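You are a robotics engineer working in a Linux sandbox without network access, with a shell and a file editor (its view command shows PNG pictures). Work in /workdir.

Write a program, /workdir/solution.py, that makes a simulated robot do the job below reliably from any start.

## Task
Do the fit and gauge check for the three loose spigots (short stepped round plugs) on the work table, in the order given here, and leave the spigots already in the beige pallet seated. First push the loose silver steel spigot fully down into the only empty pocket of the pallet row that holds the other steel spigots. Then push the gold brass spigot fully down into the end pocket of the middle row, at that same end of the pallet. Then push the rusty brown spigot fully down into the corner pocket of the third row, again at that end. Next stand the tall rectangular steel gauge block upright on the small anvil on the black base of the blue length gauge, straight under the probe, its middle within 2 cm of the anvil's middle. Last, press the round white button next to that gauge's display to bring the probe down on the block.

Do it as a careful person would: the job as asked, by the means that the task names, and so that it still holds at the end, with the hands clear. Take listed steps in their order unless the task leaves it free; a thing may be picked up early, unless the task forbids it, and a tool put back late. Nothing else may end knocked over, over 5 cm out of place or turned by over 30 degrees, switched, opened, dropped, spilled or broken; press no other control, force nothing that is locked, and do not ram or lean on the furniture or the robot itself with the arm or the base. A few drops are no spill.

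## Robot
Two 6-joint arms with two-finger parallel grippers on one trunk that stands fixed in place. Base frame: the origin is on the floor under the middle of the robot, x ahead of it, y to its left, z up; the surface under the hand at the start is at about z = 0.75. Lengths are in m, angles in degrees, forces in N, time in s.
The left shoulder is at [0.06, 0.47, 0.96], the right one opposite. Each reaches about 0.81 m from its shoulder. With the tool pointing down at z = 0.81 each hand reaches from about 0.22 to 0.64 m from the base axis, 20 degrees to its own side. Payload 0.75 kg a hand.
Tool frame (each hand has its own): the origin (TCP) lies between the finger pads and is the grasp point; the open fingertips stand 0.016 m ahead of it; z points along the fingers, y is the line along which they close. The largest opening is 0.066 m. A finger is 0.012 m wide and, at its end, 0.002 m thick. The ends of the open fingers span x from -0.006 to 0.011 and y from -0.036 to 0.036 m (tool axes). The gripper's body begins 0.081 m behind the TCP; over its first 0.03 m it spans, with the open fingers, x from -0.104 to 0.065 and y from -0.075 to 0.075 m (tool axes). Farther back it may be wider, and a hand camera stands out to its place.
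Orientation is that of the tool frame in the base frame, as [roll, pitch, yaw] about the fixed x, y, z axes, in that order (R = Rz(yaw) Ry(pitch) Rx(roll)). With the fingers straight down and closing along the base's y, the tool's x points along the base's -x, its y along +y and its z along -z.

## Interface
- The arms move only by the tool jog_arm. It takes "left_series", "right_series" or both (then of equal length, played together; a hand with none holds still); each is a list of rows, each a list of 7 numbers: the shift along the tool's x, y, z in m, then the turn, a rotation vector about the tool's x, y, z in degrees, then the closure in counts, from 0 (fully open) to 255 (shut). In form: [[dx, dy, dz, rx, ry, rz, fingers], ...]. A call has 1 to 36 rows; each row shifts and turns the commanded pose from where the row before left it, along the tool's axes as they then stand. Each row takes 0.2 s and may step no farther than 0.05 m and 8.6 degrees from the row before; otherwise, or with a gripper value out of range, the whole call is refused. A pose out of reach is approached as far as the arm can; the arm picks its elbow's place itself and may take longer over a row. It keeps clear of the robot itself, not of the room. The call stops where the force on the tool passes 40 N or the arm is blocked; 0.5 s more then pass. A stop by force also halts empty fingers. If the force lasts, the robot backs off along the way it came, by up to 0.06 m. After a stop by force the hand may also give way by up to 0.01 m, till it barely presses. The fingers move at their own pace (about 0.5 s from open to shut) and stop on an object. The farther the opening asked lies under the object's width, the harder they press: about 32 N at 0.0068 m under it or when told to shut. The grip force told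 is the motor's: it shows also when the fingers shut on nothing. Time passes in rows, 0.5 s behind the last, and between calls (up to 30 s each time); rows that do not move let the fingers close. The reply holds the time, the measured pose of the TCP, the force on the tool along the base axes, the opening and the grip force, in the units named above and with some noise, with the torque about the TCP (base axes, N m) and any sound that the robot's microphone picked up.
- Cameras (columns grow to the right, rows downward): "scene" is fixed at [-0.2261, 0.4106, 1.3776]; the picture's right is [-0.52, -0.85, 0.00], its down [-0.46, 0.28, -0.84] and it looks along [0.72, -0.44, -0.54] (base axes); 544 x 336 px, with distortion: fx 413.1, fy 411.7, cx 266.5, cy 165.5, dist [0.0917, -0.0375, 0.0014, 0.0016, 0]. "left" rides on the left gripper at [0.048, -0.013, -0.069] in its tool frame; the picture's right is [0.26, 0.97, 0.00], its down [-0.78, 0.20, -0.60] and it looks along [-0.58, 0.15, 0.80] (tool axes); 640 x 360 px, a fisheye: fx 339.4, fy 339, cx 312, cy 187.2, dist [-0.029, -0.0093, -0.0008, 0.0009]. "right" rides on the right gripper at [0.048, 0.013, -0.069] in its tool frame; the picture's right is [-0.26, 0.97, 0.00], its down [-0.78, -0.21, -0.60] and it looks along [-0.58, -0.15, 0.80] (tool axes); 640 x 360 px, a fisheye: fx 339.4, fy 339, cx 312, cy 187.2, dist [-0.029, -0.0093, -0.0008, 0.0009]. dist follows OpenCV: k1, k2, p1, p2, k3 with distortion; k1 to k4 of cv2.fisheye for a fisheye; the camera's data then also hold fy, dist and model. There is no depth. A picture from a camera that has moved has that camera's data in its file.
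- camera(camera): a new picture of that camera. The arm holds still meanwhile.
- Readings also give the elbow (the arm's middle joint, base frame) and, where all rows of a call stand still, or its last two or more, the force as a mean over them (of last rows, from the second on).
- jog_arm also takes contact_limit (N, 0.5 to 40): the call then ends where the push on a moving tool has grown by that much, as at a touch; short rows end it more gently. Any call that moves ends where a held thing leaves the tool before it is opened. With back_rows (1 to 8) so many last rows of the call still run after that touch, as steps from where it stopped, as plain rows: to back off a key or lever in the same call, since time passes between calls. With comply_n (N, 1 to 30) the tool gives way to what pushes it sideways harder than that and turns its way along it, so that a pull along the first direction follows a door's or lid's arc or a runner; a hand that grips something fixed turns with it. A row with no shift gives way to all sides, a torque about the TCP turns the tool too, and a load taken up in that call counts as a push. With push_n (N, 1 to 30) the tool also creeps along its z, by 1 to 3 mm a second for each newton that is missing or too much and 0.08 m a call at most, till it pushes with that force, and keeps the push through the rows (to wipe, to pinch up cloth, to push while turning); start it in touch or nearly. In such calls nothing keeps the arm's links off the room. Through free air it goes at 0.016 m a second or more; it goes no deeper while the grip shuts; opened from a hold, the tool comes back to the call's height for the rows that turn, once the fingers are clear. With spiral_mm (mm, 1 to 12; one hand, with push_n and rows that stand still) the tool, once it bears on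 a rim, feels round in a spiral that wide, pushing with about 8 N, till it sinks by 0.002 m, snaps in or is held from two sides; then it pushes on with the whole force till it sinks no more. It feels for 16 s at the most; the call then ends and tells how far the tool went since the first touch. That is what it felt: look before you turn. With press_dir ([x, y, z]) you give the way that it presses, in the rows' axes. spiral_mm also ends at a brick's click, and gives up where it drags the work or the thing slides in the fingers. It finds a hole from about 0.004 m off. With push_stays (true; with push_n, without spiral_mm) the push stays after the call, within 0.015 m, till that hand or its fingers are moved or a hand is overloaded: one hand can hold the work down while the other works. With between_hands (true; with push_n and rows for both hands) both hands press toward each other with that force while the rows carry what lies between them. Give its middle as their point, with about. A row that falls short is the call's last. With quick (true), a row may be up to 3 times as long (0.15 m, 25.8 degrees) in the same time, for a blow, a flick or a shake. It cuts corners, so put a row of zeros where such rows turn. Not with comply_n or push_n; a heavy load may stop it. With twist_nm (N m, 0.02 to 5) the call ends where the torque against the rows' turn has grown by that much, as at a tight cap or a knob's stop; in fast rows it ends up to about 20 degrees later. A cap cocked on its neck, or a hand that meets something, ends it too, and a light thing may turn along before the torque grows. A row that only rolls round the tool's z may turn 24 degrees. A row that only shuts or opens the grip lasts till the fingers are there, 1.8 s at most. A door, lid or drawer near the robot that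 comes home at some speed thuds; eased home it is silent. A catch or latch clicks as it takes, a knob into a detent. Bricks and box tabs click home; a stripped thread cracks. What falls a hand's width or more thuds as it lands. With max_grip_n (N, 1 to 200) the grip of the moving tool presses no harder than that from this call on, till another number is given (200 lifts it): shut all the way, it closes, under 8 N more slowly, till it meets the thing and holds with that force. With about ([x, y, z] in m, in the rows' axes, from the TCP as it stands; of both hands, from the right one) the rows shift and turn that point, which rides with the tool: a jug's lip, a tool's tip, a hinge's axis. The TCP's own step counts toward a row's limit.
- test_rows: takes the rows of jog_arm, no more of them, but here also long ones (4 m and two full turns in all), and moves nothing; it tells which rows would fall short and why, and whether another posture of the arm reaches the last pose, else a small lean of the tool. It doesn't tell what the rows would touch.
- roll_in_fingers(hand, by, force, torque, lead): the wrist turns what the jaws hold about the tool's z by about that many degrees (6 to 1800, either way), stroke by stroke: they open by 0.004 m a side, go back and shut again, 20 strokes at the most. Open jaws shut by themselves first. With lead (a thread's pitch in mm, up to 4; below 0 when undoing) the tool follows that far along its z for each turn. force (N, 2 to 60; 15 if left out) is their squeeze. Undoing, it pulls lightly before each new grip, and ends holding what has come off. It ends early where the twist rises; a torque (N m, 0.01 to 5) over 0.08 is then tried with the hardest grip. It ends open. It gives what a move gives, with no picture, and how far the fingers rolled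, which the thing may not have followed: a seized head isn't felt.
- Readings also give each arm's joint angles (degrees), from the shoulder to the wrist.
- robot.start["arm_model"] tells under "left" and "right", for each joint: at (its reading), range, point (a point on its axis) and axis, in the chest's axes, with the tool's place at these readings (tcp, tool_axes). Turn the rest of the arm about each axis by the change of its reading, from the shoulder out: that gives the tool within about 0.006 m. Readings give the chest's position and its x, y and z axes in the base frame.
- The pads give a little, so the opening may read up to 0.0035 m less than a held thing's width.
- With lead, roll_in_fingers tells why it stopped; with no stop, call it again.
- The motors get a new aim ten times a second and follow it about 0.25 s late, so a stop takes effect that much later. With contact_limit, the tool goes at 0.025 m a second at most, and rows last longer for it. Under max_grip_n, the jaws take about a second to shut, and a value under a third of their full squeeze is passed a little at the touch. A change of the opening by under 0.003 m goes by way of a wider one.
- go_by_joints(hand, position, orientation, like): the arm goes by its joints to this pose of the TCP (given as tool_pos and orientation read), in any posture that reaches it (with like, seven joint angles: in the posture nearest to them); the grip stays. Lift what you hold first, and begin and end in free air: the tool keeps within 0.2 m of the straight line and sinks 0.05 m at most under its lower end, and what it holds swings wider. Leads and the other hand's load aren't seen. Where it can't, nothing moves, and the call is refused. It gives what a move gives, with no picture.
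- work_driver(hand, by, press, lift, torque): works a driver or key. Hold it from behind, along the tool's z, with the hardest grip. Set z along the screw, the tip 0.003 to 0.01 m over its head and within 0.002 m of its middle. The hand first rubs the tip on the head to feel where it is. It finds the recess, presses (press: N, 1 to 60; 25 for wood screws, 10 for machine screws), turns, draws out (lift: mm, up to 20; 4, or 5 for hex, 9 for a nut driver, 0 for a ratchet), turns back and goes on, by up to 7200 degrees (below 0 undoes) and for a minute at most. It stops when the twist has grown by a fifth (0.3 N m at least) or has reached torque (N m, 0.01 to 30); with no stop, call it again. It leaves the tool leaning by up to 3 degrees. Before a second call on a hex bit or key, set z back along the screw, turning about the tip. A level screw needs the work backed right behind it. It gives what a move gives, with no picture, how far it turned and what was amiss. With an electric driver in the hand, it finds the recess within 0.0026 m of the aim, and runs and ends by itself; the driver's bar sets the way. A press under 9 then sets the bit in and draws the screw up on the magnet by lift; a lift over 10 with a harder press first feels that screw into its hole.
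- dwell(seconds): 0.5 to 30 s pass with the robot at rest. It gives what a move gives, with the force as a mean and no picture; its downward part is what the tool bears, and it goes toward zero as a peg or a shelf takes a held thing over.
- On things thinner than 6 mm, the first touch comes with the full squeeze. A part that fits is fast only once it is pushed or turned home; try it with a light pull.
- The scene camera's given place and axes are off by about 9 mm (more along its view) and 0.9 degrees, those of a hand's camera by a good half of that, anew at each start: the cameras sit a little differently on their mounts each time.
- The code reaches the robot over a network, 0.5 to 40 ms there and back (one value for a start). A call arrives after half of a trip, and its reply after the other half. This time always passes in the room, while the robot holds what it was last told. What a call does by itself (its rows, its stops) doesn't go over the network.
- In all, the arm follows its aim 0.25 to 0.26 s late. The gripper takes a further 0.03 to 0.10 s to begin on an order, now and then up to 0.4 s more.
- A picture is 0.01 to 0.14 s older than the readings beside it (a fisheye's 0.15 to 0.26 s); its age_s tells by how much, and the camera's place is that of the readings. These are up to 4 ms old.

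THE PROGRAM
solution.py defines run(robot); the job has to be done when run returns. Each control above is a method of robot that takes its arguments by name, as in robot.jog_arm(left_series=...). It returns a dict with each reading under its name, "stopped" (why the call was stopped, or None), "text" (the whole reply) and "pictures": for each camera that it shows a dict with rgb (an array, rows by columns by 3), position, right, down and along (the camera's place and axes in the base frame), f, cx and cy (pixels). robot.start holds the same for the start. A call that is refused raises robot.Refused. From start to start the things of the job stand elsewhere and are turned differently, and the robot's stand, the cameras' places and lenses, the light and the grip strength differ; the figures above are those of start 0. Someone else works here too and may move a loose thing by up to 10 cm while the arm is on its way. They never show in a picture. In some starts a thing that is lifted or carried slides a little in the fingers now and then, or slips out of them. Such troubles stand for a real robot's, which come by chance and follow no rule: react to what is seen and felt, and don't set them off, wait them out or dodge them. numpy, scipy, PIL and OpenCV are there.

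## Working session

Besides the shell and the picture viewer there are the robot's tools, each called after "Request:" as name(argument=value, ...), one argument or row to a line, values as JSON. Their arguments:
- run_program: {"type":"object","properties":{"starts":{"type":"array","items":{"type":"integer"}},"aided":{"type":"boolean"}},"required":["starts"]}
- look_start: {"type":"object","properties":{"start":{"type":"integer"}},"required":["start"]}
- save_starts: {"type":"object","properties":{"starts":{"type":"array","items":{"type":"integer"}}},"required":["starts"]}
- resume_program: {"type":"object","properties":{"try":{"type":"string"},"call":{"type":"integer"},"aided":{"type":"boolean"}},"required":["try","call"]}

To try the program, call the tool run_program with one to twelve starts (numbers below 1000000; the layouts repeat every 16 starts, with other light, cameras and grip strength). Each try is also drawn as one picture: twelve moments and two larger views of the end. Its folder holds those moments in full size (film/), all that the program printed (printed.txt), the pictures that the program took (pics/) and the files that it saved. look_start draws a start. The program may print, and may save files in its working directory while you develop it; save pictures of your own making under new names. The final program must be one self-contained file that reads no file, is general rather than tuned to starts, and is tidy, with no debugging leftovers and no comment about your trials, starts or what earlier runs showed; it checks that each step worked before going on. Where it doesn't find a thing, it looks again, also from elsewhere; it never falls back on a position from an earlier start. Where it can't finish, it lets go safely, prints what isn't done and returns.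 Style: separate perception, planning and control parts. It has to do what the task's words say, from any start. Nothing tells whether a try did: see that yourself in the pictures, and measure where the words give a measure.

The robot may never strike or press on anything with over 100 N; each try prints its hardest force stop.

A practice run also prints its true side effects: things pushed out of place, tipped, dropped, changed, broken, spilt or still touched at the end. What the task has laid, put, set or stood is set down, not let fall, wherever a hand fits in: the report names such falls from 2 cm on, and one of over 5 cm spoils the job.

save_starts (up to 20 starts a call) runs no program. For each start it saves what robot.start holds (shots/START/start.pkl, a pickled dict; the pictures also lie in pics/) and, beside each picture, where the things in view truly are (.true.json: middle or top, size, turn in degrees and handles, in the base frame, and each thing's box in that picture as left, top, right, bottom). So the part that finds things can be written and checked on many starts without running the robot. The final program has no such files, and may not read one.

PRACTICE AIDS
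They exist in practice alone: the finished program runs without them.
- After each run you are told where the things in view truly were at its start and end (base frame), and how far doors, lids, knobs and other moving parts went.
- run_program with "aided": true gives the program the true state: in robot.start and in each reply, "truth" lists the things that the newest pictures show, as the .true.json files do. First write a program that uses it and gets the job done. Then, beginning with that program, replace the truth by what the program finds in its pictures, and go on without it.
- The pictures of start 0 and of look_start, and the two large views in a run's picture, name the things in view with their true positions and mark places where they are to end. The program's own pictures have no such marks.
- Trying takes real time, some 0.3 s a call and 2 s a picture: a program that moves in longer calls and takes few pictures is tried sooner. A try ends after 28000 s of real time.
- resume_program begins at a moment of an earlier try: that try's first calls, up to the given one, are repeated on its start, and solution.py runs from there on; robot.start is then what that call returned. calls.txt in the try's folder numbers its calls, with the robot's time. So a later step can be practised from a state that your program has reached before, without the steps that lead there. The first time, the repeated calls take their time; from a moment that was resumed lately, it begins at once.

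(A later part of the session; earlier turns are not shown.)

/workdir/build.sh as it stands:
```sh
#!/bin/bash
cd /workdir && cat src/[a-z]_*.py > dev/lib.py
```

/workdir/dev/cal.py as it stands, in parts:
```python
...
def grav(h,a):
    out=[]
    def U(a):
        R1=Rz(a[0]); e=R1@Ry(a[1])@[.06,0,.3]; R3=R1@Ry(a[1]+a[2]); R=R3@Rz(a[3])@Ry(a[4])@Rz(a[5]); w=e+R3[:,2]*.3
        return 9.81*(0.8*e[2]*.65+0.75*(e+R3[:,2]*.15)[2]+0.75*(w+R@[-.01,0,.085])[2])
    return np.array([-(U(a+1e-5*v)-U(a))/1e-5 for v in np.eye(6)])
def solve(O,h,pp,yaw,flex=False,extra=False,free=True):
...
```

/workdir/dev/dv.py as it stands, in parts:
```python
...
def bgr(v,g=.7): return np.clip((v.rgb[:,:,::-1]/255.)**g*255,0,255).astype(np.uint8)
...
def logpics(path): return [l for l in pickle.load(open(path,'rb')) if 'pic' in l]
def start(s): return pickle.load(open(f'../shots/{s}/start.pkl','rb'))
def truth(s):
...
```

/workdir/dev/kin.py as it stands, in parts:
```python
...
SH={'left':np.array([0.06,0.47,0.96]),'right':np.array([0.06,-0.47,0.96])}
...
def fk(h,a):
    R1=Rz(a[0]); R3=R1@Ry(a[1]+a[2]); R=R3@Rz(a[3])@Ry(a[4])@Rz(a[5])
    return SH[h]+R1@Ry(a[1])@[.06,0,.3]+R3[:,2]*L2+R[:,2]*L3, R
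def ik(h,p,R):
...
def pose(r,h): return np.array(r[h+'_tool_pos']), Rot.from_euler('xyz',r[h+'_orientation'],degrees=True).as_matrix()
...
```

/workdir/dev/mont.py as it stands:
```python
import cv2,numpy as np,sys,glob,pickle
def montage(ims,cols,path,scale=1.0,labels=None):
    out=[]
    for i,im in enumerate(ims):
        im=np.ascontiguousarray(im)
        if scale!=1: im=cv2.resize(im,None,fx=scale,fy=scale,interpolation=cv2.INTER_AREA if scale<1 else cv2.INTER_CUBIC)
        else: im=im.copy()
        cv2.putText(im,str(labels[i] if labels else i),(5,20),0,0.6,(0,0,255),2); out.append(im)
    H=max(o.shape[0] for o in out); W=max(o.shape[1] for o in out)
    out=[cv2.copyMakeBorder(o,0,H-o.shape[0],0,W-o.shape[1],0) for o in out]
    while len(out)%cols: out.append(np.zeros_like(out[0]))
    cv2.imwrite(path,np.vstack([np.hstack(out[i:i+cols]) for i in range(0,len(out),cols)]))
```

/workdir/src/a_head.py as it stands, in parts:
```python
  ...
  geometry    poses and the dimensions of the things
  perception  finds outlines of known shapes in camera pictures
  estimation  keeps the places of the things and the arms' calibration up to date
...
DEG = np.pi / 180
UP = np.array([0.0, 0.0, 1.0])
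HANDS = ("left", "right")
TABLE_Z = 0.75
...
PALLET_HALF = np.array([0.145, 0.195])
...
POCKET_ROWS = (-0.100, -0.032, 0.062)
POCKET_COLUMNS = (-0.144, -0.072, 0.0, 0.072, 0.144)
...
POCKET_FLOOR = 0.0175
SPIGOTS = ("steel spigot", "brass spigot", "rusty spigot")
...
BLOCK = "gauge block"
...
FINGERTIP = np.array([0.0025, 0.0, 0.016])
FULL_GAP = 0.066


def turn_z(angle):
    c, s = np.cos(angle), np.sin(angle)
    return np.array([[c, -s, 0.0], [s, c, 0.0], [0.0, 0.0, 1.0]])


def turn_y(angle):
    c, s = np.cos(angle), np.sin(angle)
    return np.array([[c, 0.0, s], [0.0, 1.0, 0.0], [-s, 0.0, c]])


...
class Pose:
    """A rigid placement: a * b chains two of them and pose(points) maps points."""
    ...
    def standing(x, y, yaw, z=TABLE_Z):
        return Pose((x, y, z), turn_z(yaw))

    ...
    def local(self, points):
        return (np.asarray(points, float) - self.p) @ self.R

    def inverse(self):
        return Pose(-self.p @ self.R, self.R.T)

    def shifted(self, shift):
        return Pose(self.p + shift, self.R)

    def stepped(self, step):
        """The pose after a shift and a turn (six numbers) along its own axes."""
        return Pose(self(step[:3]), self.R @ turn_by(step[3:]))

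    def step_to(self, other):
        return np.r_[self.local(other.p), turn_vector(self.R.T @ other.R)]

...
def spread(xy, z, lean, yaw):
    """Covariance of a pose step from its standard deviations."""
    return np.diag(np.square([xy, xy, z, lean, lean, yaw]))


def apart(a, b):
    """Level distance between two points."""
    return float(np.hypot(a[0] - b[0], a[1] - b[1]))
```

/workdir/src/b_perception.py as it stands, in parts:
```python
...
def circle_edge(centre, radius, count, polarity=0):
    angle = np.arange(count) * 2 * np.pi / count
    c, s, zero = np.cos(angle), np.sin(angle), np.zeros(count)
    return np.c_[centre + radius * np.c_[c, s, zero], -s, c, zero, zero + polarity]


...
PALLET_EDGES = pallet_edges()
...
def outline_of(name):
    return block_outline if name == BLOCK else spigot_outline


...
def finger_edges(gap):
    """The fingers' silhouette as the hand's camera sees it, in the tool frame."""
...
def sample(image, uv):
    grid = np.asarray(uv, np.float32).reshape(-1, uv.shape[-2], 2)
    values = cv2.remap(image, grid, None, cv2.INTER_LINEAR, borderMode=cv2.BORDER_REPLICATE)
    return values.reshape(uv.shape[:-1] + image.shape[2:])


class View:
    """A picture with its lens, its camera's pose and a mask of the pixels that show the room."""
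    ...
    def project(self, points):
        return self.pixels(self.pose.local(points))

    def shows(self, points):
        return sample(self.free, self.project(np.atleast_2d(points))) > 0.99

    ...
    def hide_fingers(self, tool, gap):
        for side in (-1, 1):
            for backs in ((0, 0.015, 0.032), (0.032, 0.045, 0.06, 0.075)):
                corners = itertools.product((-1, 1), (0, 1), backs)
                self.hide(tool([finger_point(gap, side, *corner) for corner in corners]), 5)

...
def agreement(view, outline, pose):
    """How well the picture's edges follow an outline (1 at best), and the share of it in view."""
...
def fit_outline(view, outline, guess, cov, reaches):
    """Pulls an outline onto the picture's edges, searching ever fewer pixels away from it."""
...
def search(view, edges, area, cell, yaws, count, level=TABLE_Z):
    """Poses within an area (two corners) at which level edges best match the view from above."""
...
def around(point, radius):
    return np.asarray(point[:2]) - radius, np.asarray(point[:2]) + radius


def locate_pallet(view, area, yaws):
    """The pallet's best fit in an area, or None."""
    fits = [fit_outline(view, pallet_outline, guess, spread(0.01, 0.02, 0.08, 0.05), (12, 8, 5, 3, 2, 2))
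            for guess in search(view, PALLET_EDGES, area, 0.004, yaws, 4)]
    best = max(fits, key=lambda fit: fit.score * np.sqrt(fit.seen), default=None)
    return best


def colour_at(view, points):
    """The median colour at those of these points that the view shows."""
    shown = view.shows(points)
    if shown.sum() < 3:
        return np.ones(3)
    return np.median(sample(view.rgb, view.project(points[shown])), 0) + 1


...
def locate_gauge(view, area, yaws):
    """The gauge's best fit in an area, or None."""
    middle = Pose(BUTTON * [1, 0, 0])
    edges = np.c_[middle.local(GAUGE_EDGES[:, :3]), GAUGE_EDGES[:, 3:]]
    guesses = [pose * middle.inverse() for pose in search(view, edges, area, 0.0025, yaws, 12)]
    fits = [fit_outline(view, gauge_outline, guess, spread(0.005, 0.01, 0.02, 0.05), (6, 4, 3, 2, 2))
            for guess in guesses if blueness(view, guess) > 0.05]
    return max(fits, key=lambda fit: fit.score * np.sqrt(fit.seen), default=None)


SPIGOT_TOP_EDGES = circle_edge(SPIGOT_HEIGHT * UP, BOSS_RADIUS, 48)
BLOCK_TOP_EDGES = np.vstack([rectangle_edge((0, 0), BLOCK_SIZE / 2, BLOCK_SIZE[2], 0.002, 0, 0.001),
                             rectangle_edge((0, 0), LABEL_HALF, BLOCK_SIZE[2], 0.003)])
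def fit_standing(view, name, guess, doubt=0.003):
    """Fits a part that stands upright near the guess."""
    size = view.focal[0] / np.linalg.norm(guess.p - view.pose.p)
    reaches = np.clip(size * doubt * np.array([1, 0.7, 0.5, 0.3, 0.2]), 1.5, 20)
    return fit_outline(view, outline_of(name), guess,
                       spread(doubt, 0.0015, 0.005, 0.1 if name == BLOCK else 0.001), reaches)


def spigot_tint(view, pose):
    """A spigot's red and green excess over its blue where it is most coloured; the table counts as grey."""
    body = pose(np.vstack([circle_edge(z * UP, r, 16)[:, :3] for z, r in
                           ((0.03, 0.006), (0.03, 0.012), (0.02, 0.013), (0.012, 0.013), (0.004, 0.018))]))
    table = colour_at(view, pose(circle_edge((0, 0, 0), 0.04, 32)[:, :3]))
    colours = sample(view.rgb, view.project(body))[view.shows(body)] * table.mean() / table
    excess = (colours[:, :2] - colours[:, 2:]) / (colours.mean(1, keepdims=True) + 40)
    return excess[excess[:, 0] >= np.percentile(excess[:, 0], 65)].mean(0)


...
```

```bash
cd /workdir/dev; cat > q.py <<'E'
from cal import *
import glob
for path in sorted(glob.glob('../runs/*/log.pkl')):
  L=pickle.load(open(path,'rb'))
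  for h in SH:
    A=[];T=[];G=[]
    for l in L:
        if l['hand']!=h or 'pic' in l or l['r'].get('stopped') or any('reach' in k for k in l['r']): continue
        r=l['r']; p,R=pose(r,h); a=ik(h,p,R); c=ik(h,*l['cmd'][h])
        if a is None or c is None or abs(c-a).max()>.08 or abs(a[4])<.2: continue
        J=np.array([np.r_[(fk(h,a+1e-5*v)[0]-p*0-fk(h,a)[0])/1e-5,Rot.from_matrix(fk(h,a+1e-5*v)[1]@fk(h,a)[1].T).as_rotvec()/1e-5] for v in np.eye(6)])
        A.append(c-a); T.append(J@np.r_[r[h+'_ft_force'],r[h+'_torque']]); G.append(grav(h,a))
    if len(A)<10: continue
    A,T,G=map(np.array,(A,T,G)); print(path,h,len(A))
    for j in range(6):
        M=np.c_[A[:,j],G[:,j] if j in(1,2,4) else 0*A[:,j],np.ones(len(A))]; x=np.linalg.lstsq(M,T[:,j],rcond=None)[0]
        print('   j',j,np.round(x,2),'res',round((M@x-T[:,j]).std(),2),'of',round(T[:,j].std(),2))
E
python3 q.py
```

```text
../runs/004_start0/log.pkl left 19
   j 0 [-6.055e+01  0.000e+00  2.000e-02] res 0.35 of 0.4
   j 1 [-56.49   0.44  -2.3 ] res 1.81 of 2.16
   j 2 [-392.79    2.2    -6.36] res 1.68 of 4.56
   j 3 [-0.85  0.   -0.02] res 0.15 of 0.15
   j 4 [210.59  -2.72   2.58] res 1.97 of 2.37
   j 5 [ 1.68  0.   -0.01] res 0.05 of 0.05
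../runs/005_start1/log.pkl right 124
   j 0 [-72.21   0.    -0.1 ] res 0.28 of 0.3
   j 1 [-50.95   0.16  -1.48] res 1.26 of 1.34
   j 2 [-502.65   -1.49    5.29] res 2.0 of 2.67
   j 3 [-9.25  0.    0.02] res 0.1 of 0.1
   j 4 [-169.53   21.8    -5.05] res 1.45 of 1.56
   j 5 [-0.31  0.    0.  ] res 0.03 of 0.03
../runs/006_start10/log.pkl right 31
   j 0 [-1.6209e+02  0.0000e+00  1.1000e-01] res 0.72 of 1.0
   j 1 [-57.67   0.16  -1.63] res 0.88 of 1.17
   j 2 [-388.85    2.44   -8.94] res 1.07 of 2.88
   j 3 [ 0.28  0.   -0.  ] res 0.23 of 0.23
   j 4 [124.73  -8.4    1.43] res 1.38 of 1.67
   j 5 [ 3.79  0.   -0.02] res 0.07 of 0.07
../runs/006_start11/log.pkl left 31
   j 0 [-9.373e+01  0.000e+00  3.000e-02] res 0.92 of 0.99
   j 1 [-41.08   0.14  -0.98] res 1.31 of 1.53
   j 2 [-258.47   -1.77    3.17] res 2.18 of 3.29
   j 3 [-6.2   0.   -0.02] res 0.25 of 0.25
   j 4 [251.39   5.32  -1.06] res 1.66 of 2.16
   j 5 [ 0.69  0.   -0.  ] res 0.07 of 0.07
```

```bash
cd /workdir/src && python3 - <<'E'
s=open('a_head.py').read()
s=s.replace('''FULL_GAP = 0.066
''','''PAD = FINGERTIP - 0.003 * UP
FULL_GAP = 0.066

SHOULDERS = {"left": np.array([0.06, 0.47, 0.96]), "right": np.array([0.06, -0.47, 0.96])}
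UPPER_ARM = np.array([0.06, 0.0, 0.3])
FOREARM = 0.3
WRIST_TO_TOOL = 0.2
''')
s+='''def forward(hand, joints):
    """The tool's pose at joint angles: waist, shoulder, elbow, forearm roll, wrist pitch and roll."""
    turn = turn_z(joints[0]) @ turn_y(joints[1] + joints[2])
    wrist = elbow_at(hand, joints) + FOREARM * turn[:, 2]
    turn = turn @ turn_z(joints[3]) @ turn_y(joints[4]) @ turn_z(joints[5])
    return Pose(wrist + WRIST_TO_TOOL * turn[:, 2], turn)


def elbow_at(hand, joints):
    return SHOULDERS[hand] + turn_z(joints[0]) @ turn_y(joints[1]) @ UPPER_ARM


def backward(hand, tool):
    """The joint angles for a tool pose, elbow up and wrist bent down; stretched out if too far."""
    wrist = tool(-WRIST_TO_TOOL * UP) - SHOULDERS[hand]
    upper, crank = np.linalg.norm(UPPER_ARM), np.arctan2(UPPER_ARM[0], UPPER_ARM[2])
    bend = np.arccos(np.clip((wrist @ wrist - upper ** 2 - FOREARM ** 2) / (2 * upper * FOREARM), -1, 1))
    waist = np.arctan2(wrist[1], wrist[0])
    rise = (np.arctan2(np.hypot(wrist[0], wrist[1]), wrist[2])
            - np.arctan2(FOREARM * np.sin(bend), upper + FOREARM * np.cos(bend)))
    m = (turn_z(waist) @ turn_y(rise + bend)).T @ tool.R
    return np.array([waist, rise - crank, bend + crank, np.arctan2(m[1, 2], m[0, 2]),
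                     np.arccos(np.clip(m[2, 2], -1, 1)), np.arctan2(m[2, 1], -m[2, 0])])


def tool_reading(reply, hand):
    turn = Rotation.from_euler("xyz", reply[hand + "_orientation"], degrees=True)
    return Pose(reply[hand + "_tool_pos"], turn.as_matrix())


'''
open('a_head.py','w').write(s)

s=open('b_perception.py').read()
a=s.index('def locate_pallet'); b=s.index('def colour_at')
s=s[:a]+'''def best_of(fits, least_score):
    good = [fit for fit in fits if fit.score >= least_score]
    return max(good, key=lambda fit: fit.score * np.sqrt(fit.seen), default=None)


def locate_pallet(view, area, yaws):
    """The pallet's best fit in an area, or None."""
    fits = [fit_outline(view, pallet_outline, guess, spread(0.01, 0.02, 0.08, 0.05), (12, 8, 5, 3, 2, 2))
            for guess in search(view, PALLET_EDGES, area, 0.004, yaws, 5)]
    return best_of([fit for fit in fits if fit.seen > 0.2], 0.8 if view.fisheye else 0.55)


'''+s[b:]
s=s.replace('''    return max(fits, key=lambda fit: fit.score * np.sqrt(fit.seen), default=None)


SPIGOT_TOP''','''    return best_of([fit for fit in fits if fit.seen > 0.7], 0.8)


SPIGOT_TOP''')
a=s.index('def spigot_tint')
s=s[:a]+'''def spigot_kind(view, pose):
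    """Names a spigot by the tint of its most coloured parts; the table around it counts as grey."""
    body = pose(np.vstack([circle_edge(z * UP, r, 16)[:, :3] for z, r in
                           ((0.03, 0.006), (0.03, 0.012), (0.02, 0.013), (0.012, 0.013), (0.004, 0.018))]))
    table = colour_at(view, pose(circle_edge((0, 0, 0), 0.04, 32)[:, :3]))
    colours = sample(view.rgb, view.project(body)) * table.mean() / table
    excess = (colours[:, :2] - colours[:, 2:]) / (colours.mean(1, keepdims=True) + 40)
    excess *= view.shows(body)[:, None]
    red, green = excess[excess[:, 0] >= np.percentile(excess[:, 0], 65)].mean(0)
    return SPIGOTS[0 if red < 0.18 else 1 if green > 0.49 * red else 2]


def locate_parts(view, area, is_open, level=TABLE_Z):
    """The upright parts in an area, by name. is_open tells where loose parts can stand."""
    fits = []
    for name, edges, yaws in ((SPIGOTS[0], SPIGOT_TOP_EDGES, [0.0]),
                              (BLOCK, BLOCK_TOP_EDGES, np.arange(0, 180, 6) * DEG)):
        guesses = [guess for guess in search(view, edges, area, 0.0015, yaws, 80, level) if is_open(guess.p)]
        fits += [(name, fit_standing(view, name, guess)) for guess in guesses[:8]]
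    parts, taken = {}, []
    for name, fit in sorted(fits, key=lambda entry: -entry[1].score):
        if fit.score < 0.4 or fit.seen < 0.6 or any(apart(fit.pose.p, p) < 0.03 for p in taken):
            continue
        taken.append(fit.pose.p)
        name = name if name == BLOCK else spigot_kind(view, fit.pose)
        if fit.score > (0.4 if name == SPIGOTS[2] else 0.5):
            parts.setdefault(name, fit)
    return parts


def fit_held(view, name, tool, grip):
    """Fits a part in the fingers, where it may have slid down or swung about the pads."""
    pads = Pose(tool(PAD), tool.R)
    part = pads.inverse() * tool * grip
    lever = np.block([[part.R.T, part.R.T @ np.cross(np.eye(3), part.p).T], [np.zeros((3, 3)), part.R.T]])
    cov = lever @ np.diag(np.square([0.003, 0.0007, 0.003, 0.02, 0.1, 0.02])) @ lever.T
    best = None
    for swing, slide in itertools.product((0, -0.25, 0.25, -0.5, 0.5), (0, 0.005, 0.01)):
        guess = (pads * Pose(R=turn_y(swing)) * part).shifted(-slide * UP)
        fit = fit_outline(view, outline_of(name), guess, cov, (12, 8, 5, 3, 2, 2))
        if best is None or fit.score > best.score + 0.03:
            best = fit
        if best.score > 0.7:
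            break
    return best


def locate_fingers(view, tool, gap):
    edges = finger_edges(gap)
    return best_of([fit_outline(view, lambda eye: edges, tool.stepped(np.r_[shift, 0, 0, 0, 0]),
                                spread(0.005, 0.006, 0.01, 0.01), (30, 20, 14, 9, 6, 4, 3, 2))
                    for shift in ((0, 0), (0.005, 0), (-0.005, 0), (0, 0.005), (0, -0.005))], 0.8)


'''
open('b_perception.py','w').write(s)
E
cat > c_estimation.py <<'E'
# ======================================================================================
# Estimation
# ======================================================================================

Shot = namedtuple("Shot", "camera joints view")
WORK_AREA = ((0.15, -0.85), (0.95, 0.85))
FIXTURES = {"pallet": (pallet_outline, locate_pallet), "gauge": (gauge_outline, locate_gauge)}
ARM_DOUBT = np.r_[np.array([1, 1, 1, 3, 3, 3]) * DEG, 0.002, 0.002, 0.003]
ARM_DRIFT = np.r_[np.array([0.03, 0.03, 0.03, 0.08, 0.08, 0.08]) * DEG, 0.0002, 0.0002, 0.0002]
HAND_CAMERA_DOUBT = np.r_[0.004, 0.004, 0.006, [0.5 * DEG] * 3]
SCENE_CAMERA_DOUBT = np.r_[0.008, 0.008, 0.015, [1.0 * DEG] * 3]
PLACE_DOUBT = np.array([0.05, 0.05, 0.2])


class World:
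    """Where things are. One Kalman filter holds the places of the pallet and the gauge together
    with the errors of each arm (six joints and its foot) and of each camera's mount."""

    def __init__(self, start):
        doubts = {"left arm": ARM_DOUBT, "right arm": ARM_DOUBT, "left": HAND_CAMERA_DOUBT,
                  "right": HAND_CAMERA_DOUBT, "scene": SCENE_CAMERA_DOUBT,
                  "pallet": PLACE_DOUBT, "gauge": PLACE_DOUBT}
        ends = np.cumsum([len(doubt) for doubt in doubts.values()])
        self.slot = {key: np.arange(end - len(doubts[key]), end) for key, end in zip(doubts, ends)}
        self.state = np.zeros(ends[-1])
        self.cov = np.diag(np.concatenate(list(doubts.values())) ** 2)
        self.mounts = {camera: View(picture).pose for camera, picture in start["pictures"].items()}
        for hand in HANDS:
            self.mounts[hand] = tool_reading(start, hand).inverse() * self.mounts[hand]
        self.found = set()
        self.parts = {}
        self.filled = {}

    def tool(self, hand, joints, state=None):
        """The tool's true pose at these joint readings."""
        error = (self.state if state is None else state)[self.slot[hand + " arm"]]
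        return forward(hand, joints + error[:6]).shifted(error[6:])

    def readings_for(self, hand, tool):
        error = self.state[self.slot[hand + " arm"]]
        return backward(hand, tool.shifted(-error[6:])) - error[:6]

    def place(self, thing, state=None):
        return Pose.standing(*(self.state if state is None else state)[self.slot[thing]])

    def pocket(self, row, column):
        return self.place("pallet") * Pose((POCKET_ROWS[row], POCKET_COLUMNS[column], POCKET_FLOOR))

    def camera(self, shot, state):
        mount = self.mounts[shot.camera].stepped(state[self.slot[shot.camera]])
        return mount if shot.joints is None else self.tool(shot.camera, shot.joints, state) * mount

    def expected(self, shot, thing, state):
        """A thing's pose in the camera's frame, and how that changes with the state."""
        def relative(x):
            pose = self.tool(shot.camera, shot.joints, x) if thing == "fingers" else self.place(thing, x)
            return self.camera(shot, x).inverse() * pose

        pose = relative(state)
        return pose, np.array([pose.step_to(relative(state + d)) for d in 1e-6 * np.eye(len(state))]).T / 1e-6

    def learn(self, shot, thing, fit):
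        seen, state = shot.view.pose.inverse() * fit.pose, self.state
        noise = 4 * fit.cov + (spread(0.0003, 0.0003, 0.006, 0.006) if thing == "fingers" else 0)
        for _ in range(3):
            pose, slope = self.expected(shot, thing, state)
            gain = self.cov @ slope.T @ np.linalg.inv(slope @ self.cov @ slope.T + noise)
            state = self.state + gain @ (pose.step_to(seen) + slope @ (state - self.state))
        keep = np.eye(len(state)) - gain @ slope
        self.state, self.cov = state, keep @ self.cov @ keep.T + gain @ noise @ gain.T
        shot.view.pose = self.camera(shot, state)

    def shot(self, camera, picture):
        """Wraps a new picture and gives it its camera's true pose as far as that is known."""
        view, joints = View(picture), None
        if camera in HANDS:
            joints = backward(camera, view.pose * self.mounts[camera].inverse())
            slot = self.slot[camera + " arm"]
            self.cov[slot, slot] += ARM_DRIFT ** 2
        shot = Shot(camera, joints, view)
        view.pose = self.camera(shot, self.state)
        return shot

    def put(self, shot, thing, fit):
        """Takes up a fixture at a new place."""
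        slot = self.slot[thing]
        self.state[slot] = fit.pose.p[0], fit.pose.p[1], fit.pose.yaw
        self.cov[slot, :] = self.cov[:, slot] = 0
        self.cov[slot, slot] = PLACE_DOUBT ** 2
        self.found.add(thing)
        self.learn(shot, thing, fit)

    def discover(self, shot):
        """Searches a whole picture for the fixtures that haven't been found yet."""
        for thing, (_, locate) in FIXTURES.items():
            if thing not in self.found:
                fit = locate(shot.view, WORK_AREA, np.arange(-100, 101, 4) * DEG)
                if fit and fit.seen > 0.4:
                    self.put(shot, thing, fit)

    def track(self, shot):
        """Fits the known fixtures in a picture and learns from them. Returns those that it saw."""
        seen = []
        for thing, (outline, locate) in FIXTURES.items():
            view, place = shot.view, self.place(thing)
            share = agreement(view, outline, place)[1]
            if thing not in self.found or share < (0.04 if thing == "pallet" else 0.5):
                continue
            _, slope = self.expected(shot, thing, self.state)
            doubt = slope @ self.cov @ slope.T
            fit, moved = None, False
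            if np.trace(doubt[3:, 3:]) < (1.5 * DEG) ** 2:
                fit = best_of([fit_outline(view, outline, place, 25 * doubt, (10, 6, 4, 3, 2, 2))],
                              0.7 if view.fisheye else 0.55)
            if fit is None and share > 0.25:
                fit = locate(view, around(place.p, 0.12), place.yaw + np.arange(-16, 17, 4) * DEG)
                step = place.step_to(fit.pose) if fit else np.zeros(6)
                moved = step @ np.linalg.solve(doubt + spread(0.002, 0.002, 0.01, 0.01), step) > 40
            if fit and (not moved or fit.seen > 0.4):
                (self.put if moved else self.learn)(shot, thing, fit)
                seen.append(thing)
        return seen

    def is_open(self, point):
        """Whether a point lies on the open table, off the pallet and before the gauge's row."""
        return bool((np.abs(self.place("pallet").local(point)[:2]) > PALLET_HALF + 0.012).any()
                    and self.place("gauge").local(point)[0] < -0.135 and point[0] > 0.19)

    def note_parts(self, view, area):
        """Updates the loose parts from a view. Returns the fits of those that it shows."""
        fits = locate_parts(view, area, self.is_open)
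        for name, pose in list(self.parts.items()):
            inside = (pose.p[:2] > area[0]).all() and (pose.p[:2] < area[1]).all()
            if name not in fits and inside and view.fisheye and self.is_open(pose.p):
                fit = fit_standing(view, name, pose, 0.006)
                if fit.seen > 0.95 and fit.score < 0.35:
                    del self.parts[name]
        for name, fit in fits.items():
            if view.fisheye or name not in self.parts or apart(fit.pose.p, self.parts[name].p) > 0.02:
                self.parts[name] = Pose.standing(*fit.pose.p[:2], fit.pose.yaw)
        return fits

    def note_pockets(self, view):
        """Gathers evidence on which pockets hold a spigot."""
        for pocket in itertools.product(range(3), range(5)):
            pose = self.pocket(*pocket)
            if np.linalg.norm(pose.p - view.pose.p) < 0.45 and agreement(view, spigot_outline, pose)[1] > 0.95:
                fit = fit_standing(view, SPIGOTS[0], pose, 0.002)
                self.filled.setdefault(pocket, []).append(fit.score)

    def is_filled(self, pocket):
        return pocket in self.filled and np.median(self.filled[pocket]) > 0.42


E
../build.sh; cd ../dev; cat > t3.py <<'E'
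from dv import *
np.set_printoptions(precision=2,suppress=True,linewidth=200)
for path,h,s in [('../runs/006_start10/log.pkl','right',10),('../runs/006_start11/log.pkl','left',11),('../runs/004_start0/log.pkl','left',0)]:
    st=start(s); T=truth(s); w=World(st); sh=w.shot('scene',st['pictures']['scene']); w.discover(sh); print(w.found)
    P=[l for l in logpics(path) if l['hand']==h]; shots=[]
    for i,l in enumerate(P):
        t=time.time(); sh=w.shot(h,l['pic']); gap=l['r'][h+'_finger_gap']; before=sh.view.pose; tb=w.tool(h,sh.joints); pb=w.place('pallet')
        sh.view.hide_fingers(tb,gap); seen=w.track(sh)
        if i==3:
            pic=dict(l['pic']); pic['rgb']=np.mean([k['pic']['rgb'] for k in P[:4]],0); m=w.shot(h,pic); f=locate_fingers(m.view,w.tool(h,m.joints),gap); w.learn(m,'fingers',f); print('fingers',f.score,w.state[w.slot[h]]*1e3)
        if 'pallet' in seen and i>0: w.note_pockets(sh.view)
        ta=w.tool(h,sh.joints); d=(pb.inverse()*tb).step_to(w.place('pallet').inverse()*ta)
        fits=w.note_parts(sh.view,around(sh.view.pose.p,.3))
        rel=lambda p:np.round((w.place('pallet').local(p)-T['pallet'].local(T[n].p))*1e3,1)
        print(i,seen,'innov',d[:3]*1e3,d[3:]/DEG,'%.1fs'%(time.time()-t),[(n[:5],round(f.score,2),*np.round((w.place('pallet').local(f.pose.p)-T['pallet'].local(T[n].p))*1e3).tolist()) for n,f in fits.items()])
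    print('offsets',w.state[w.slot[h+' arm']][:6]/DEG,w.state[w.slot[h+' arm']][6:]*1e3,'gauge err',(w.place('pallet').inverse()*w.place('gauge')).step_to(T['pallet'].inverse()*T['gauge'])*1e3)
    print({k:(round(float(np.median(v)),2),len(v)) for k,v in sorted(w.filled.items())})
E
python3 t3.py
```

```text
{'gauge', 'pallet'}
0 ['pallet', 'gauge'] innov [-3.95 -1.72 -8.57] [-0.89 -1.67 -1.76] 2.2s [('gauge', 0.78, 1.0, -0.0, 0.0)]
1 ['pallet'] innov [ 1.36 -3.2  -0.99] [ 0.19 -0.12 -0.01] 1.6s [('steel', 0.81, 1.0, -1.0, -1.0)]
2 ['pallet'] innov [ 2.26 -2.15  5.4 ] [-0.07  0.12  0.03] 1.6s []
fingers 0.9925747873820665 [ 3.08  5.18 -7.37 -0.25  5.86  2.58]
3 ['pallet'] innov [-0.04  0.24  1.62] [ 0.   -0.02 -0.06] 1.7s []
4 ['pallet'] innov [-0.63  0.24  0.14] [ 0.02 -0.08  0.08] 1.5s []
5 ['pallet'] innov [ 0.16 -0.33  0.23] [0.1  0.05 0.05] 1.6s []
6 ['pallet'] innov [-0.25  0.18  0.33] [ 0.02 -0.11 -0.04] 1.4s [('gauge', 0.87, -0.0, -0.0, 0.0)]
7 ['pallet'] innov [ 0.36  0.15 -0.28] [-0.06  0.02 -0.09] 1.3s []
8 ['pallet', 'gauge'] innov [ 0.1  -0.18 -0.02] [-0.02  0.1   0.24] 1.4s [('gauge', 0.84, -0.0, -0.0, 1.0)]
9 ['pallet'] innov [-0.02  0.08 -0.04] [ 0.02  0.   -0.25] 1.5s []
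10 ['pallet'] innov [-0.25 -0.27 -0.17] [-0.   -0.02  0.  ] 1.8s [('gauge', 0.7, 0.0, -0.0, 0.0)]
11 ['pallet'] innov [ 0.2  -0.09 -0.05] [ 0.07  0.02 -0.03] 1.6s [('steel', 0.83, 2.0, -1.0, -2.0), ('gauge', 0.77, 1.0, -1.0, -1.0)]
12 ['pallet', 'gauge'] innov [-0.27  0.45 -0.2 ] [-0.1  -0.07 -0.04] 1.9s [('gauge', 0.74, 0.0, -1.0, 1.0)]
13 ['gauge'] innov [-0.03  0.02 -0.1 ] [ 0.   -0.01 -0.02] 1.8s []
14 ['gauge'] innov [ 0.03 -0.01 -0.06] [ 0.01 -0.   -0.03] 1.7s []
15 [] innov [0. 0. 0.] [0. 0. 0.] 1.5s []
16 ['pallet'] innov [-0.91  0.33 -0.15] [-0.19 -0.06  0.18] 1.8s []
17 ['pallet', 'gauge'] innov [-0.22 -0.43  0.02] [ 0.08 -0.02 -0.01] 1.9s [('gauge', 0.84, 0.0, -1.0, 1.0)]
18 [] innov [0. 0. 0.] [0. 0. 0.] 1.8s [('steel', 0.85, -0.0, -1.0, -1.0), ('gauge', 0.84, 0.0, -1.0, 1.0), ('brass', 0.8, -1.0, -1.0, -2.0), ('rusty', 0.73, -1.0, -1.0, 1.0)]
19 ['pallet', 'gauge'] innov [-1.03  0.34 -0.08] [-0.1  -0.1  -0.17] 2.1s [('steel', 0.9, -1.0, 0.0, -3.0), ('brass', 0.89, -1.0, -0.0, -2.0), ('gauge', 0.78, 0.0, -0.0, -0.0)]
20 ['pallet', 'gauge'] innov [ 0.25  0.05 -0.33] [-0.06  0.06  0.07] 2.1s [('steel', 0.85, -0.0, -0.0, -0.0), ('gauge', 0.69, 0.0, -1.0, 1.0)]
21 ['pallet', 'gauge'] innov [0.42 0.27 0.05] [-0.01  0.05  0.08] 2.0s []
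22 ['pallet', 'gauge'] innov [ 0.41  0.49 -0.13] [-0.16  0.07 -0.  ] 1.8s []
23 ['gauge'] innov [ 0.98 -0.11 -0.48] [-0.09  0.11  0.14] 1.5s []
24 ['pallet', 'gauge'] innov [-0.87 -0.39  0.15] [ 0.25 -0.14 -0.06] 1.6s [('steel', 0.89, -1.0, 0.0, -3.0), ('brass', 0.89, -2.0, -0.0, -2.0), ('gauge', 0.8, 0.0, -0.0, 1.0)]
25 ['pallet', 'gauge'] innov [-0.25  0.05  0.21] [ 0.02 -0.    0.04] 2.5s [('steel', 0.88, -1.0, 0.0, -3.0), ('gauge', 0.8, 0.0, -0.0, 1.0)]
26 ['pallet', 'gauge'] innov [-0.14  0.05  0.1 ] [ 0.01 -0.   -0.  ] 1.4s [('steel', 0.85, -1.0, 0.0, 0.0), ('gauge', 0.77, 0.0, -0.0, 1.0)]
27 ['pallet', 'gauge'] innov [-0.01  0.02  0.05] [ 0.01  0.01 -0.  ] 1.5s [('gauge', 0.79, 0.0, -0.0, 0.0), ('steel', 0.6, 6.0, -8.0, 0.0)]
28 ['pallet', 'gauge'] innov [-0.03  0.03  0.02] [0.01 0.01 0.01] 1.4s [('gauge', 0.78, 0.0, -0.0, 0.0)]
29 ['pallet', 'gauge'] innov [-0.07  0.03  0.09] [0.01 0.   0.  ] 1.3s []
30 ['pallet', 'gauge'] innov [ 0.04 -0.09 -0.04] [ 0.01  0.01 -0.01] 1.3s [('brass', 0.89, -2.0, -0.0, -2.0), ('steel', 0.88, -1.0, 0.0, -3.0), ('gauge', 0.82, 0.0, -0.0, -0.0)]
offsets [-0.34 -0.15 -0.07  1.09 -1.41 -2.12] [ 0.71 -1.55  0.63] gauge err [-0.53  1.08  0.    0.    0.    8.2 ]
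{(0, 0): (0.4, 5), (0, 1): (0.65, 12), (0, 2): (0.52, 4), (0, 3): (0.59, 4), (0, 4): (0.53, 4), (1, 0): (0.14, 11), (1, 1): (0.15, 17), (1, 2): (0.12, 13), (1, 3): (0.07, 5), (1, 4): (0.11, 4), (2, 0): (0.05, 15), (2, 1): (0.04, 14), (2, 2): (0.04, 14), (2, 3): (0.06, 4), (2, 4): (0.16, 2)}
{'gauge', 'pallet'}
0 ['pallet', 'gauge'] innov [ 0.86  9.22 -4.42] [ 0.37 -0.22 -0.23] 2.0s [('gauge', 0.78, -0.0, -0.0, 1.0), ('rusty', 0.72, -0.0, -1.0, -0.0)]
1 ['pallet', 'gauge'] innov [0.98 5.58 2.96] [-0.24  0.39 -0.1 ] 1.7s [('brass', 0.84, -0.0, -2.0, -2.0), ('steel', 0.81, 1.0, -3.0, -2.0)]
2 ['pallet'] innov [-0.91 -0.3  -0.24] [ 0.02 -0.02  0.34] 1.3s []
fingers 0.992055911635159 [ -2.17  -0.89  -8.91   2.93 -13.19   2.34]
3 ['pallet'] innov [ 0.55 -0.32  1.54] [-0.08  0.1  -0.72] 1.4s []
4 ['pallet'] innov [ 0.7  -0.3   0.26] [-0.14 -0.02 -0.09] 1.4s [('brass', 0.86, -1.0, -2.0, -2.0)]
5 ['pallet'] innov [-0.16 -0.74 -0.44] [ 0.11 -0.11 -0.01] 1.3s [('gauge', 0.8, 0.0, -1.0, 0.0), ('brass', 0.78, -1.0, -2.0, -1.0), ('steel', 0.7, 1.0, -1.0, 0.0)]
6 ['pallet'] innov [0.01 0.23 0.05] [0.02 0.12 0.02] 1.4s [('brass', 0.81, -1.0, -3.0, -2.0), ('gauge', 0.78, 0.0, -1.0, -0.0)]
7 ['pallet', 'gauge'] innov [ 0.29 -0.34  0.14] [ 0.    0.01 -0.25] 1.5s [('gauge', 0.83, -0.0, 0.0, 1.0), ('steel', 0.7, -0.0, -1.0, 1.0)]
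8 ['pallet'] innov [ 0.35  0.08 -0.18] [-0.08  0.02  0.09] 1.4s [('steel', 0.72, 0.0, -1.0, 2.0), ('brass', 0.71, -1.0, -1.0, -1.0), ('gauge', 0.7, 0.0, -1.0, 1.0)]
9 ['pallet', 'gauge'] innov [ 0.3  -0.08  0.44] [-0.02  0.1   0.21] 2.2s [('gauge', 0.7, 1.0, -2.0, -1.0)]
10 ['pallet', 'gauge'] innov [0.1  0.2  0.19] [-0.03  0.   -0.02] 2.0s [('gauge', 0.76, 1.0, -1.0, -1.0), ('steel', 0.58, 2.0, -2.0, -2.0)]
11 ['pallet', 'gauge'] innov [-0.04  0.2  -0.16] [-0.06  0.01  0.03] 1.9s [('brass', 0.83, -0.0, -3.0, -2.0), ('steel', 0.74, 2.0, -3.0, -1.0), ('gauge', 0.68, 0.0, -1.0, -1.0), ('rusty', 0.63, -1.0, -2.0, 1.0)]
12 ['pallet', 'gauge'] innov [-0.12 -0.82 -0.82] [ 0.08 -0.05  0.05] 1.7s []
13 ['pallet', 'gauge'] innov [ 0.34 -0.17 -0.21] [ 0.01 -0.    0.03] 1.6s []
14 ['gauge'] innov [ 0.02  0.18 -0.01] [-0.02 -0.01 -0.  ] 1.4s []
15 [] innov [0. 0. 0.] [0. 0. 0.] 1.5s []
16 ['pallet'] innov [ 0.37 -0.55  0.33] [-0.07 -0.12  0.12] 1.6s []
17 ['pallet', 'gauge'] innov [-0.25 -0.11 -0.86] [ 0.1  -0.06 -0.1 ] 1.8s []
18 [] innov [0. 0. 0.] [0. 0. 0.] 1.5s [('brass', 0.9, -1.0, -1.0, -1.0), ('steel', 0.79, 0.0, -2.0, -3.0), ('gauge', 0.77, 0.0, -1.0, 0.0), ('rusty', 0.71, -1.0, -1.0, -1.0)]
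19 ['pallet', 'gauge'] innov [-0.15 -0.36  0.09] [ 0.04 -0.04 -0.08] 1.7s [('steel', 0.83, -1.0, -1.0, -2.0), ('gauge', 0.82, -0.0, -1.0, 0.0)]
20 ['gauge'] innov [ 0.26 -0.04 -0.09] [-0.01  0.05  0.1 ] 1.6s [('steel', 0.74, -1.0, -1.0, -2.0)]
21 ['gauge'] innov [ 0.28 -0.48 -0.58] [0.02 0.07 0.18] 1.4s []
22 ['gauge'] innov [ 1.51  0.4  -0.29] [-0.18  0.24  0.15] 1.1s []
23 ['gauge'] innov [ 1.02  1.37 -0.89] [-0.29  0.17  0.09] 1.2s []
24 ['pallet', 'gauge'] innov [-1.96 -1.49  1.16] [ 0.12 -0.44 -0.66] 1.3s [('gauge', 0.79, -0.0, -1.0, 2.0), ('steel', 0.75, -1.0, -2.0, -1.0)]
25 ['gauge'] innov [-0.33 -0.24  0.14] [ 0.04 -0.06 -0.02] 1.5s [('gauge', 0.84, -0.0, -1.0, 1.0), ('steel', 0.83, -2.0, -1.0, -2.0)]
26 ['gauge'] innov [-0.03 -0.03  0.03] [-0.01 -0.   -0.04] 1.6s [('gauge', 0.78, -0.0, -1.0, 2.0), ('steel', 0.72, 0.0, -2.0, -1.0)]
27 ['pallet', 'gauge'] innov [ 0.24  0.25 -0.36] [ 0.07 -0.04  0.06] 1.7s [('steel', 0.85, -2.0, -2.0, -3.0), ('gauge', 0.78, -0.0, -1.0, 2.0)]
28 ['pallet', 'gauge'] innov [ 0.16  0.25 -0.01] [-0.    0.01 -0.03] 1.3s [('steel', 0.79, -2.0, -2.0, -3.0), ('gauge', 0.65, 0.0, -1.0, 3.0)]
29 ['pallet', 'gauge'] innov [-0.07  0.11  0.16] [0.03 0.02 0.02] 1.3s []
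30 ['pallet', 'gauge'] innov [0.07 0.08 0.13] [0.01 0.02 0.  ] 1.3s [('steel', 0.83, -1.0, -1.0, -2.0), ('gauge', 0.82, -0.0, -1.0, 2.0)]
offsets [ 0.47 -0.19  0.07 -0.1  -0.03 -0.99] [0.44 0.01 0.51] gauge err [-0.92  1.98  0.    0.    0.    9.99]
{(0, 0): (0.34, 1), (0, 1): (0.78, 5), (0, 2): (0.73, 3), (0, 3): (0.45, 2), (0, 4): (0.38, 1), (1, 0): (0.32, 10), (1, 1): (0.13, 9), (1, 2): (0.07, 4), (1, 3): (0.0, 2), (2, 0): (0.11, 12), (2, 1): (0.12, 9), (2, 2): (0.13, 7), (2, 3): (0.05, 3)}
{'gauge', 'pallet'}
0 ['pallet', 'gauge'] innov [ -3.85 -11.37   0.82] [1.43 1.23 1.99] 1.9s [('brass', 0.8, 2.0, -1.0, -1.0), ('gauge', 0.8, 2.0, -1.0, -1.0), ('rusty', 0.71, 2.0, -0.0, 0.0)]
1 ['pallet'] innov [ 2.06 -0.41  0.11] [-0.05  0.27 -0.09] 1.9s [('brass', 0.85, 1.0, -1.0, -0.0), ('rusty', 0.6, 2.0, 0.0, 1.0)]
2 ['pallet', 'gauge'] innov [-0.48  0.15 -1.51] [ 0.09  0.07 -0.05] 1.7s [('brass', 0.85, 2.0, -2.0, -2.0)]
fingers 0.9914996519940822 [ 0.48  0.88  3.79 -0.48  1.23  0.44]
3 ['pallet', 'gauge'] innov [ 0.83 -2.55  0.26] [ 0.15 -0.1   0.11] 1.7s [('brass', 0.9, 1.0, -5.0, -2.0)]
4 ['pallet'] innov [ 0.05 -0.16 -0.02] [ 0.01 -0.    0.01] 1.5s [('brass', 0.88, 2.0, -2.0, -1.0)]
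5 ['pallet', 'gauge'] innov [0.06 0.37 0.06] [ 0.15 -0.04 -0.01] 1.6s [('steel', 0.89, 3.0, -2.0, -1.0), ('brass', 0.83, 1.0, -5.0, -4.0)]
6 ['pallet', 'gauge'] innov [ 0.24 -0.22  0.48] [ 0.02 -0.    0.06] 1.9s []
7 ['pallet', 'gauge'] innov [-0.3  -0.04  0.26] [ 0.02 -0.    0.04] 1.6s [('steel', 0.84, 2.0, -2.0, -1.0)]
8 ['pallet'] innov [ 0.27 -0.16  0.06] [ 0.    0.01 -0.08] 1.6s []
9 ['pallet'] innov [-0.16  0.27  0.07] [ 0.03  0.09 -0.01] 1.7s [('gauge', 0.5, -69.0, 444.0, -0.0)]
10 ['pallet'] innov [-0.15  0.4  -0.5 ] [-0.11 -0.05  0.  ] 1.7s [('steel', 0.84, 1.0, -0.0, 0.0), ('rusty', 0.69, 2.0, -0.0, 0.0), ('brass', 0.5, -3.0, -0.0, 2.0)]
11 ['pallet'] innov [-0.07  0.05 -0.34] [-0.01 -0.02  0.01] 1.6s [('brass', 0.9, 2.0, -1.0, -2.0), ('rusty', 0.68, 3.0, -2.0, -3.0)]
12 ['pallet'] innov [ 0.03 -0.26  0.28] [ 0.02  0.03 -0.01] 1.6s [('brass', 0.9, 2.0, -1.0, -1.0), ('rusty', 0.65, 3.0, -2.0, -3.0)]
13 ['pallet'] innov [-0.12  0.21 -0.03] [-0.02  0.01  0.  ] 1.7s [('brass', 0.87, 2.0, -1.0, -2.0), ('rusty', 0.72, 1.0, -1.0, 0.0)]
14 ['pallet'] innov [ 0.18 -0.03  0.17] [ 0.01  0.05 -0.02] 1.7s [('gauge', 0.77, 2.0, -4.0, -1.0), ('rusty', 0.73, 3.0, -1.0, -0.0)]
15 ['pallet', 'gauge'] innov [-0.09 -1.33 -0.67] [ 0.12 -0.07 -0.05] 1.6s [('steel', 0.82, 2.0, -1.0, -1.0)]
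16 ['pallet', 'gauge'] innov [-0.3   0.57 -0.22] [-0.05 -0.09 -0.01] 1.6s [('steel', 0.81, 3.0, -1.0, -1.0)]
17 ['gauge'] innov [-0.62  0.38 -0.08] [-0.14 -0.14  0.08] 1.6s [('steel', 0.79, 1.0, -1.0, 1.0), ('rusty', 0.77, 1.0, -1.0, 0.0), ('gauge', 0.74, 1.0, -1.0, 1.0)]
18 [] innov [0. 0. 0.] [0. 0. 0.] 1.5s [('gauge', 0.77, 2.0, -2.0, 1.0), ('rusty', 0.72, 3.0, -1.0, 0.0)]
19 ['gauge'] innov [-0.5  -0.08 -0.07] [ 0.   -0.07 -0.06] 1.5s [('gauge', 0.78, 2.0, -3.0, 1.0), ('steel', 0.63, -5.0, -2.0, 1.0), ('rusty', 0.59, 5.0, -2.0, -2.0)]
20 ['pallet', 'gauge'] innov [ 0.52  0.26 -0.13] [-0.01  0.03 -0.  ] 1.7s [('steel', 0.78, 2.0, -0.0, -2.0)]
21 ['pallet', 'gauge'] innov [-0.11 -0.69  0.18] [ 0.06 -0.04  0.03] 1.7s []
22 ['gauge'] innov [-0.2  -0.19  0.73] [0.   0.   0.04] 1.5s []
23 ['gauge'] innov [ 0.74 -0.36  0.73] [ 0.14  0.12 -0.26] 1.5s []
24 [] innov [0. 0. 0.] [0. 0. 0.] 1.3s []
25 [] innov [0. 0. 0.] [0. 0. 0.] 1.5s []
26 ['pallet', 'gauge'] innov [-0.97  0.16 -0.85] [-0.33 -0.18  0.26] 1.7s []
offsets [ 0.68 -0.33 -0.02 -2.21  0.73  3.39] [ 0.28 -1.32 -1.19] gauge err [-2.01  1.74  0.    0.    0.   20.72]
{(0, 0): (0.34, 5), (0, 1): (0.77, 2), (0, 2): (0.64, 5), (0, 3): (0.46, 2), (0, 4): (0.26, 4), (1, 0): (0.17, 8), (1, 1): (0.22, 5), (1, 2): (0.21, 4), (1, 3): (0.15, 1), (1, 4): (0.14, 1), (2, 0): (0.15, 7), (2, 1): (0.09, 8), (2, 2): (0.13, 5), (2, 3): (0.1, 2)}
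```

```bash
cd /workdir/dev; cat > mkviews.py <<'E'
from dv import *
OUT=[]
for path,h,s in [('../runs/006_start10/log.pkl','right',10),('../runs/006_start11/log.pkl','left',11),('../runs/004_start0/log.pkl','left',0)]:
    st=start(s); T=truth(s); w=World(st); sh=w.shot('scene',st['pictures']['scene']); w.discover(sh)
    P=[l for l in logpics(path) if l['hand']==h]
    pic=dict(P[0]['pic']); pic['rgb']=np.mean([k['pic']['rgb'] for k in P[:4]],0); m=w.shot(h,pic); f=locate_fingers(m.view,w.tool(h,m.joints),.066); w.learn(m,'fingers',f)
    for rep in range(2):
      for i,l in enumerate(P):
        sh=w.shot(h,l['pic']); gap=l['r'][h+'_finger_gap']; sh.view.hide_fingers(w.tool(h,sh.joints),gap); seen=w.track(sh)
        if rep: 
            pal=w.place('pallet'); OUT.append(dict(s=s,i=i,pic=l['pic'],pose=pal.inverse()*sh.view.pose,tool=pal.inverse()*w.tool(h,sh.joints),gap=gap,gauge=pal.inverse()*w.place('gauge'),seen=seen))
pickle.dump(OUT,open('views.pkl','wb'))
E
python3 mkviews.py; cat >> dv.py <<'E'
def cviews():
    for o in pickle.load(open('views.pkl','rb')):
        T=truth(o['s']); v=View(o['pic']); v.pose=T['pallet']*o['pose']; v.hide_fingers(T['pallet']*o['tool'],o['gap']); yield o,v,T
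def crop(v,pose,outline,w=.035,N=300,raw=None):
    uv=v.project(pose(.017*UP)); w=w*v.focal[0]/np.linalg.norm(pose.p-v.pose.p); S=N/2/w
    M=np.array([[S,0,N/2-S*uv[0]],[0,S,N/2-S*uv[1]]]); im=cv2.warpAffine(bgr(v,.8),M,(N,N),flags=cv2.INTER_CUBIC)
    for u in v.project(pose(outline(pose.local(v.pose.p))[:,:3])): cv2.circle(im,tuple(np.round(M@[*u,1]).astype(int).tolist()),1,(0,255,0),-1)
    return im
E
cat > q.py <<'E'
from dv import *
A=[];B=[]
for o,v,T in cviews():
    for n in SPIGOTS:
        if agreement(v,spigot_outline,T[n])[1]>.9:
            f=fit_standing(v,n,T[n]); A.append((np.linalg.norm(T[n].p-v.pose.p),crop(v,f.pose,spigot_outline),'%d/%d z%.1f'%(o['s'],o['i'],(f.pose.p[2]-.75)*1e3)))
    for c in (0,1,3,4):
        p=T['pallet']*Pose((POCKET_ROWS[0],POCKET_COLUMNS[c],POCKET_FLOOR))
        if agreement(v,spigot_outline,p)[1]>.95 and np.linalg.norm(p.p-v.pose.p)<.45:
            f=fit_standing(v,SPIGOTS[0],p,.002); B.append((c,crop(v,f.pose,spigot_outline),'%d/%d c%d %.2f'%(o['s'],o['i'],c,f.score)))
A.sort(key=lambda a:a[0]); B.sort(key=lambda a:a[0]); L=A[:24:2]+B[::max(1,len(B)//18)][:18]
montage([a[1] for a in L],6,'../v/a.png',labels=[a[2] for a in L])
E
python3 q.py
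```

```text
(no output)
```

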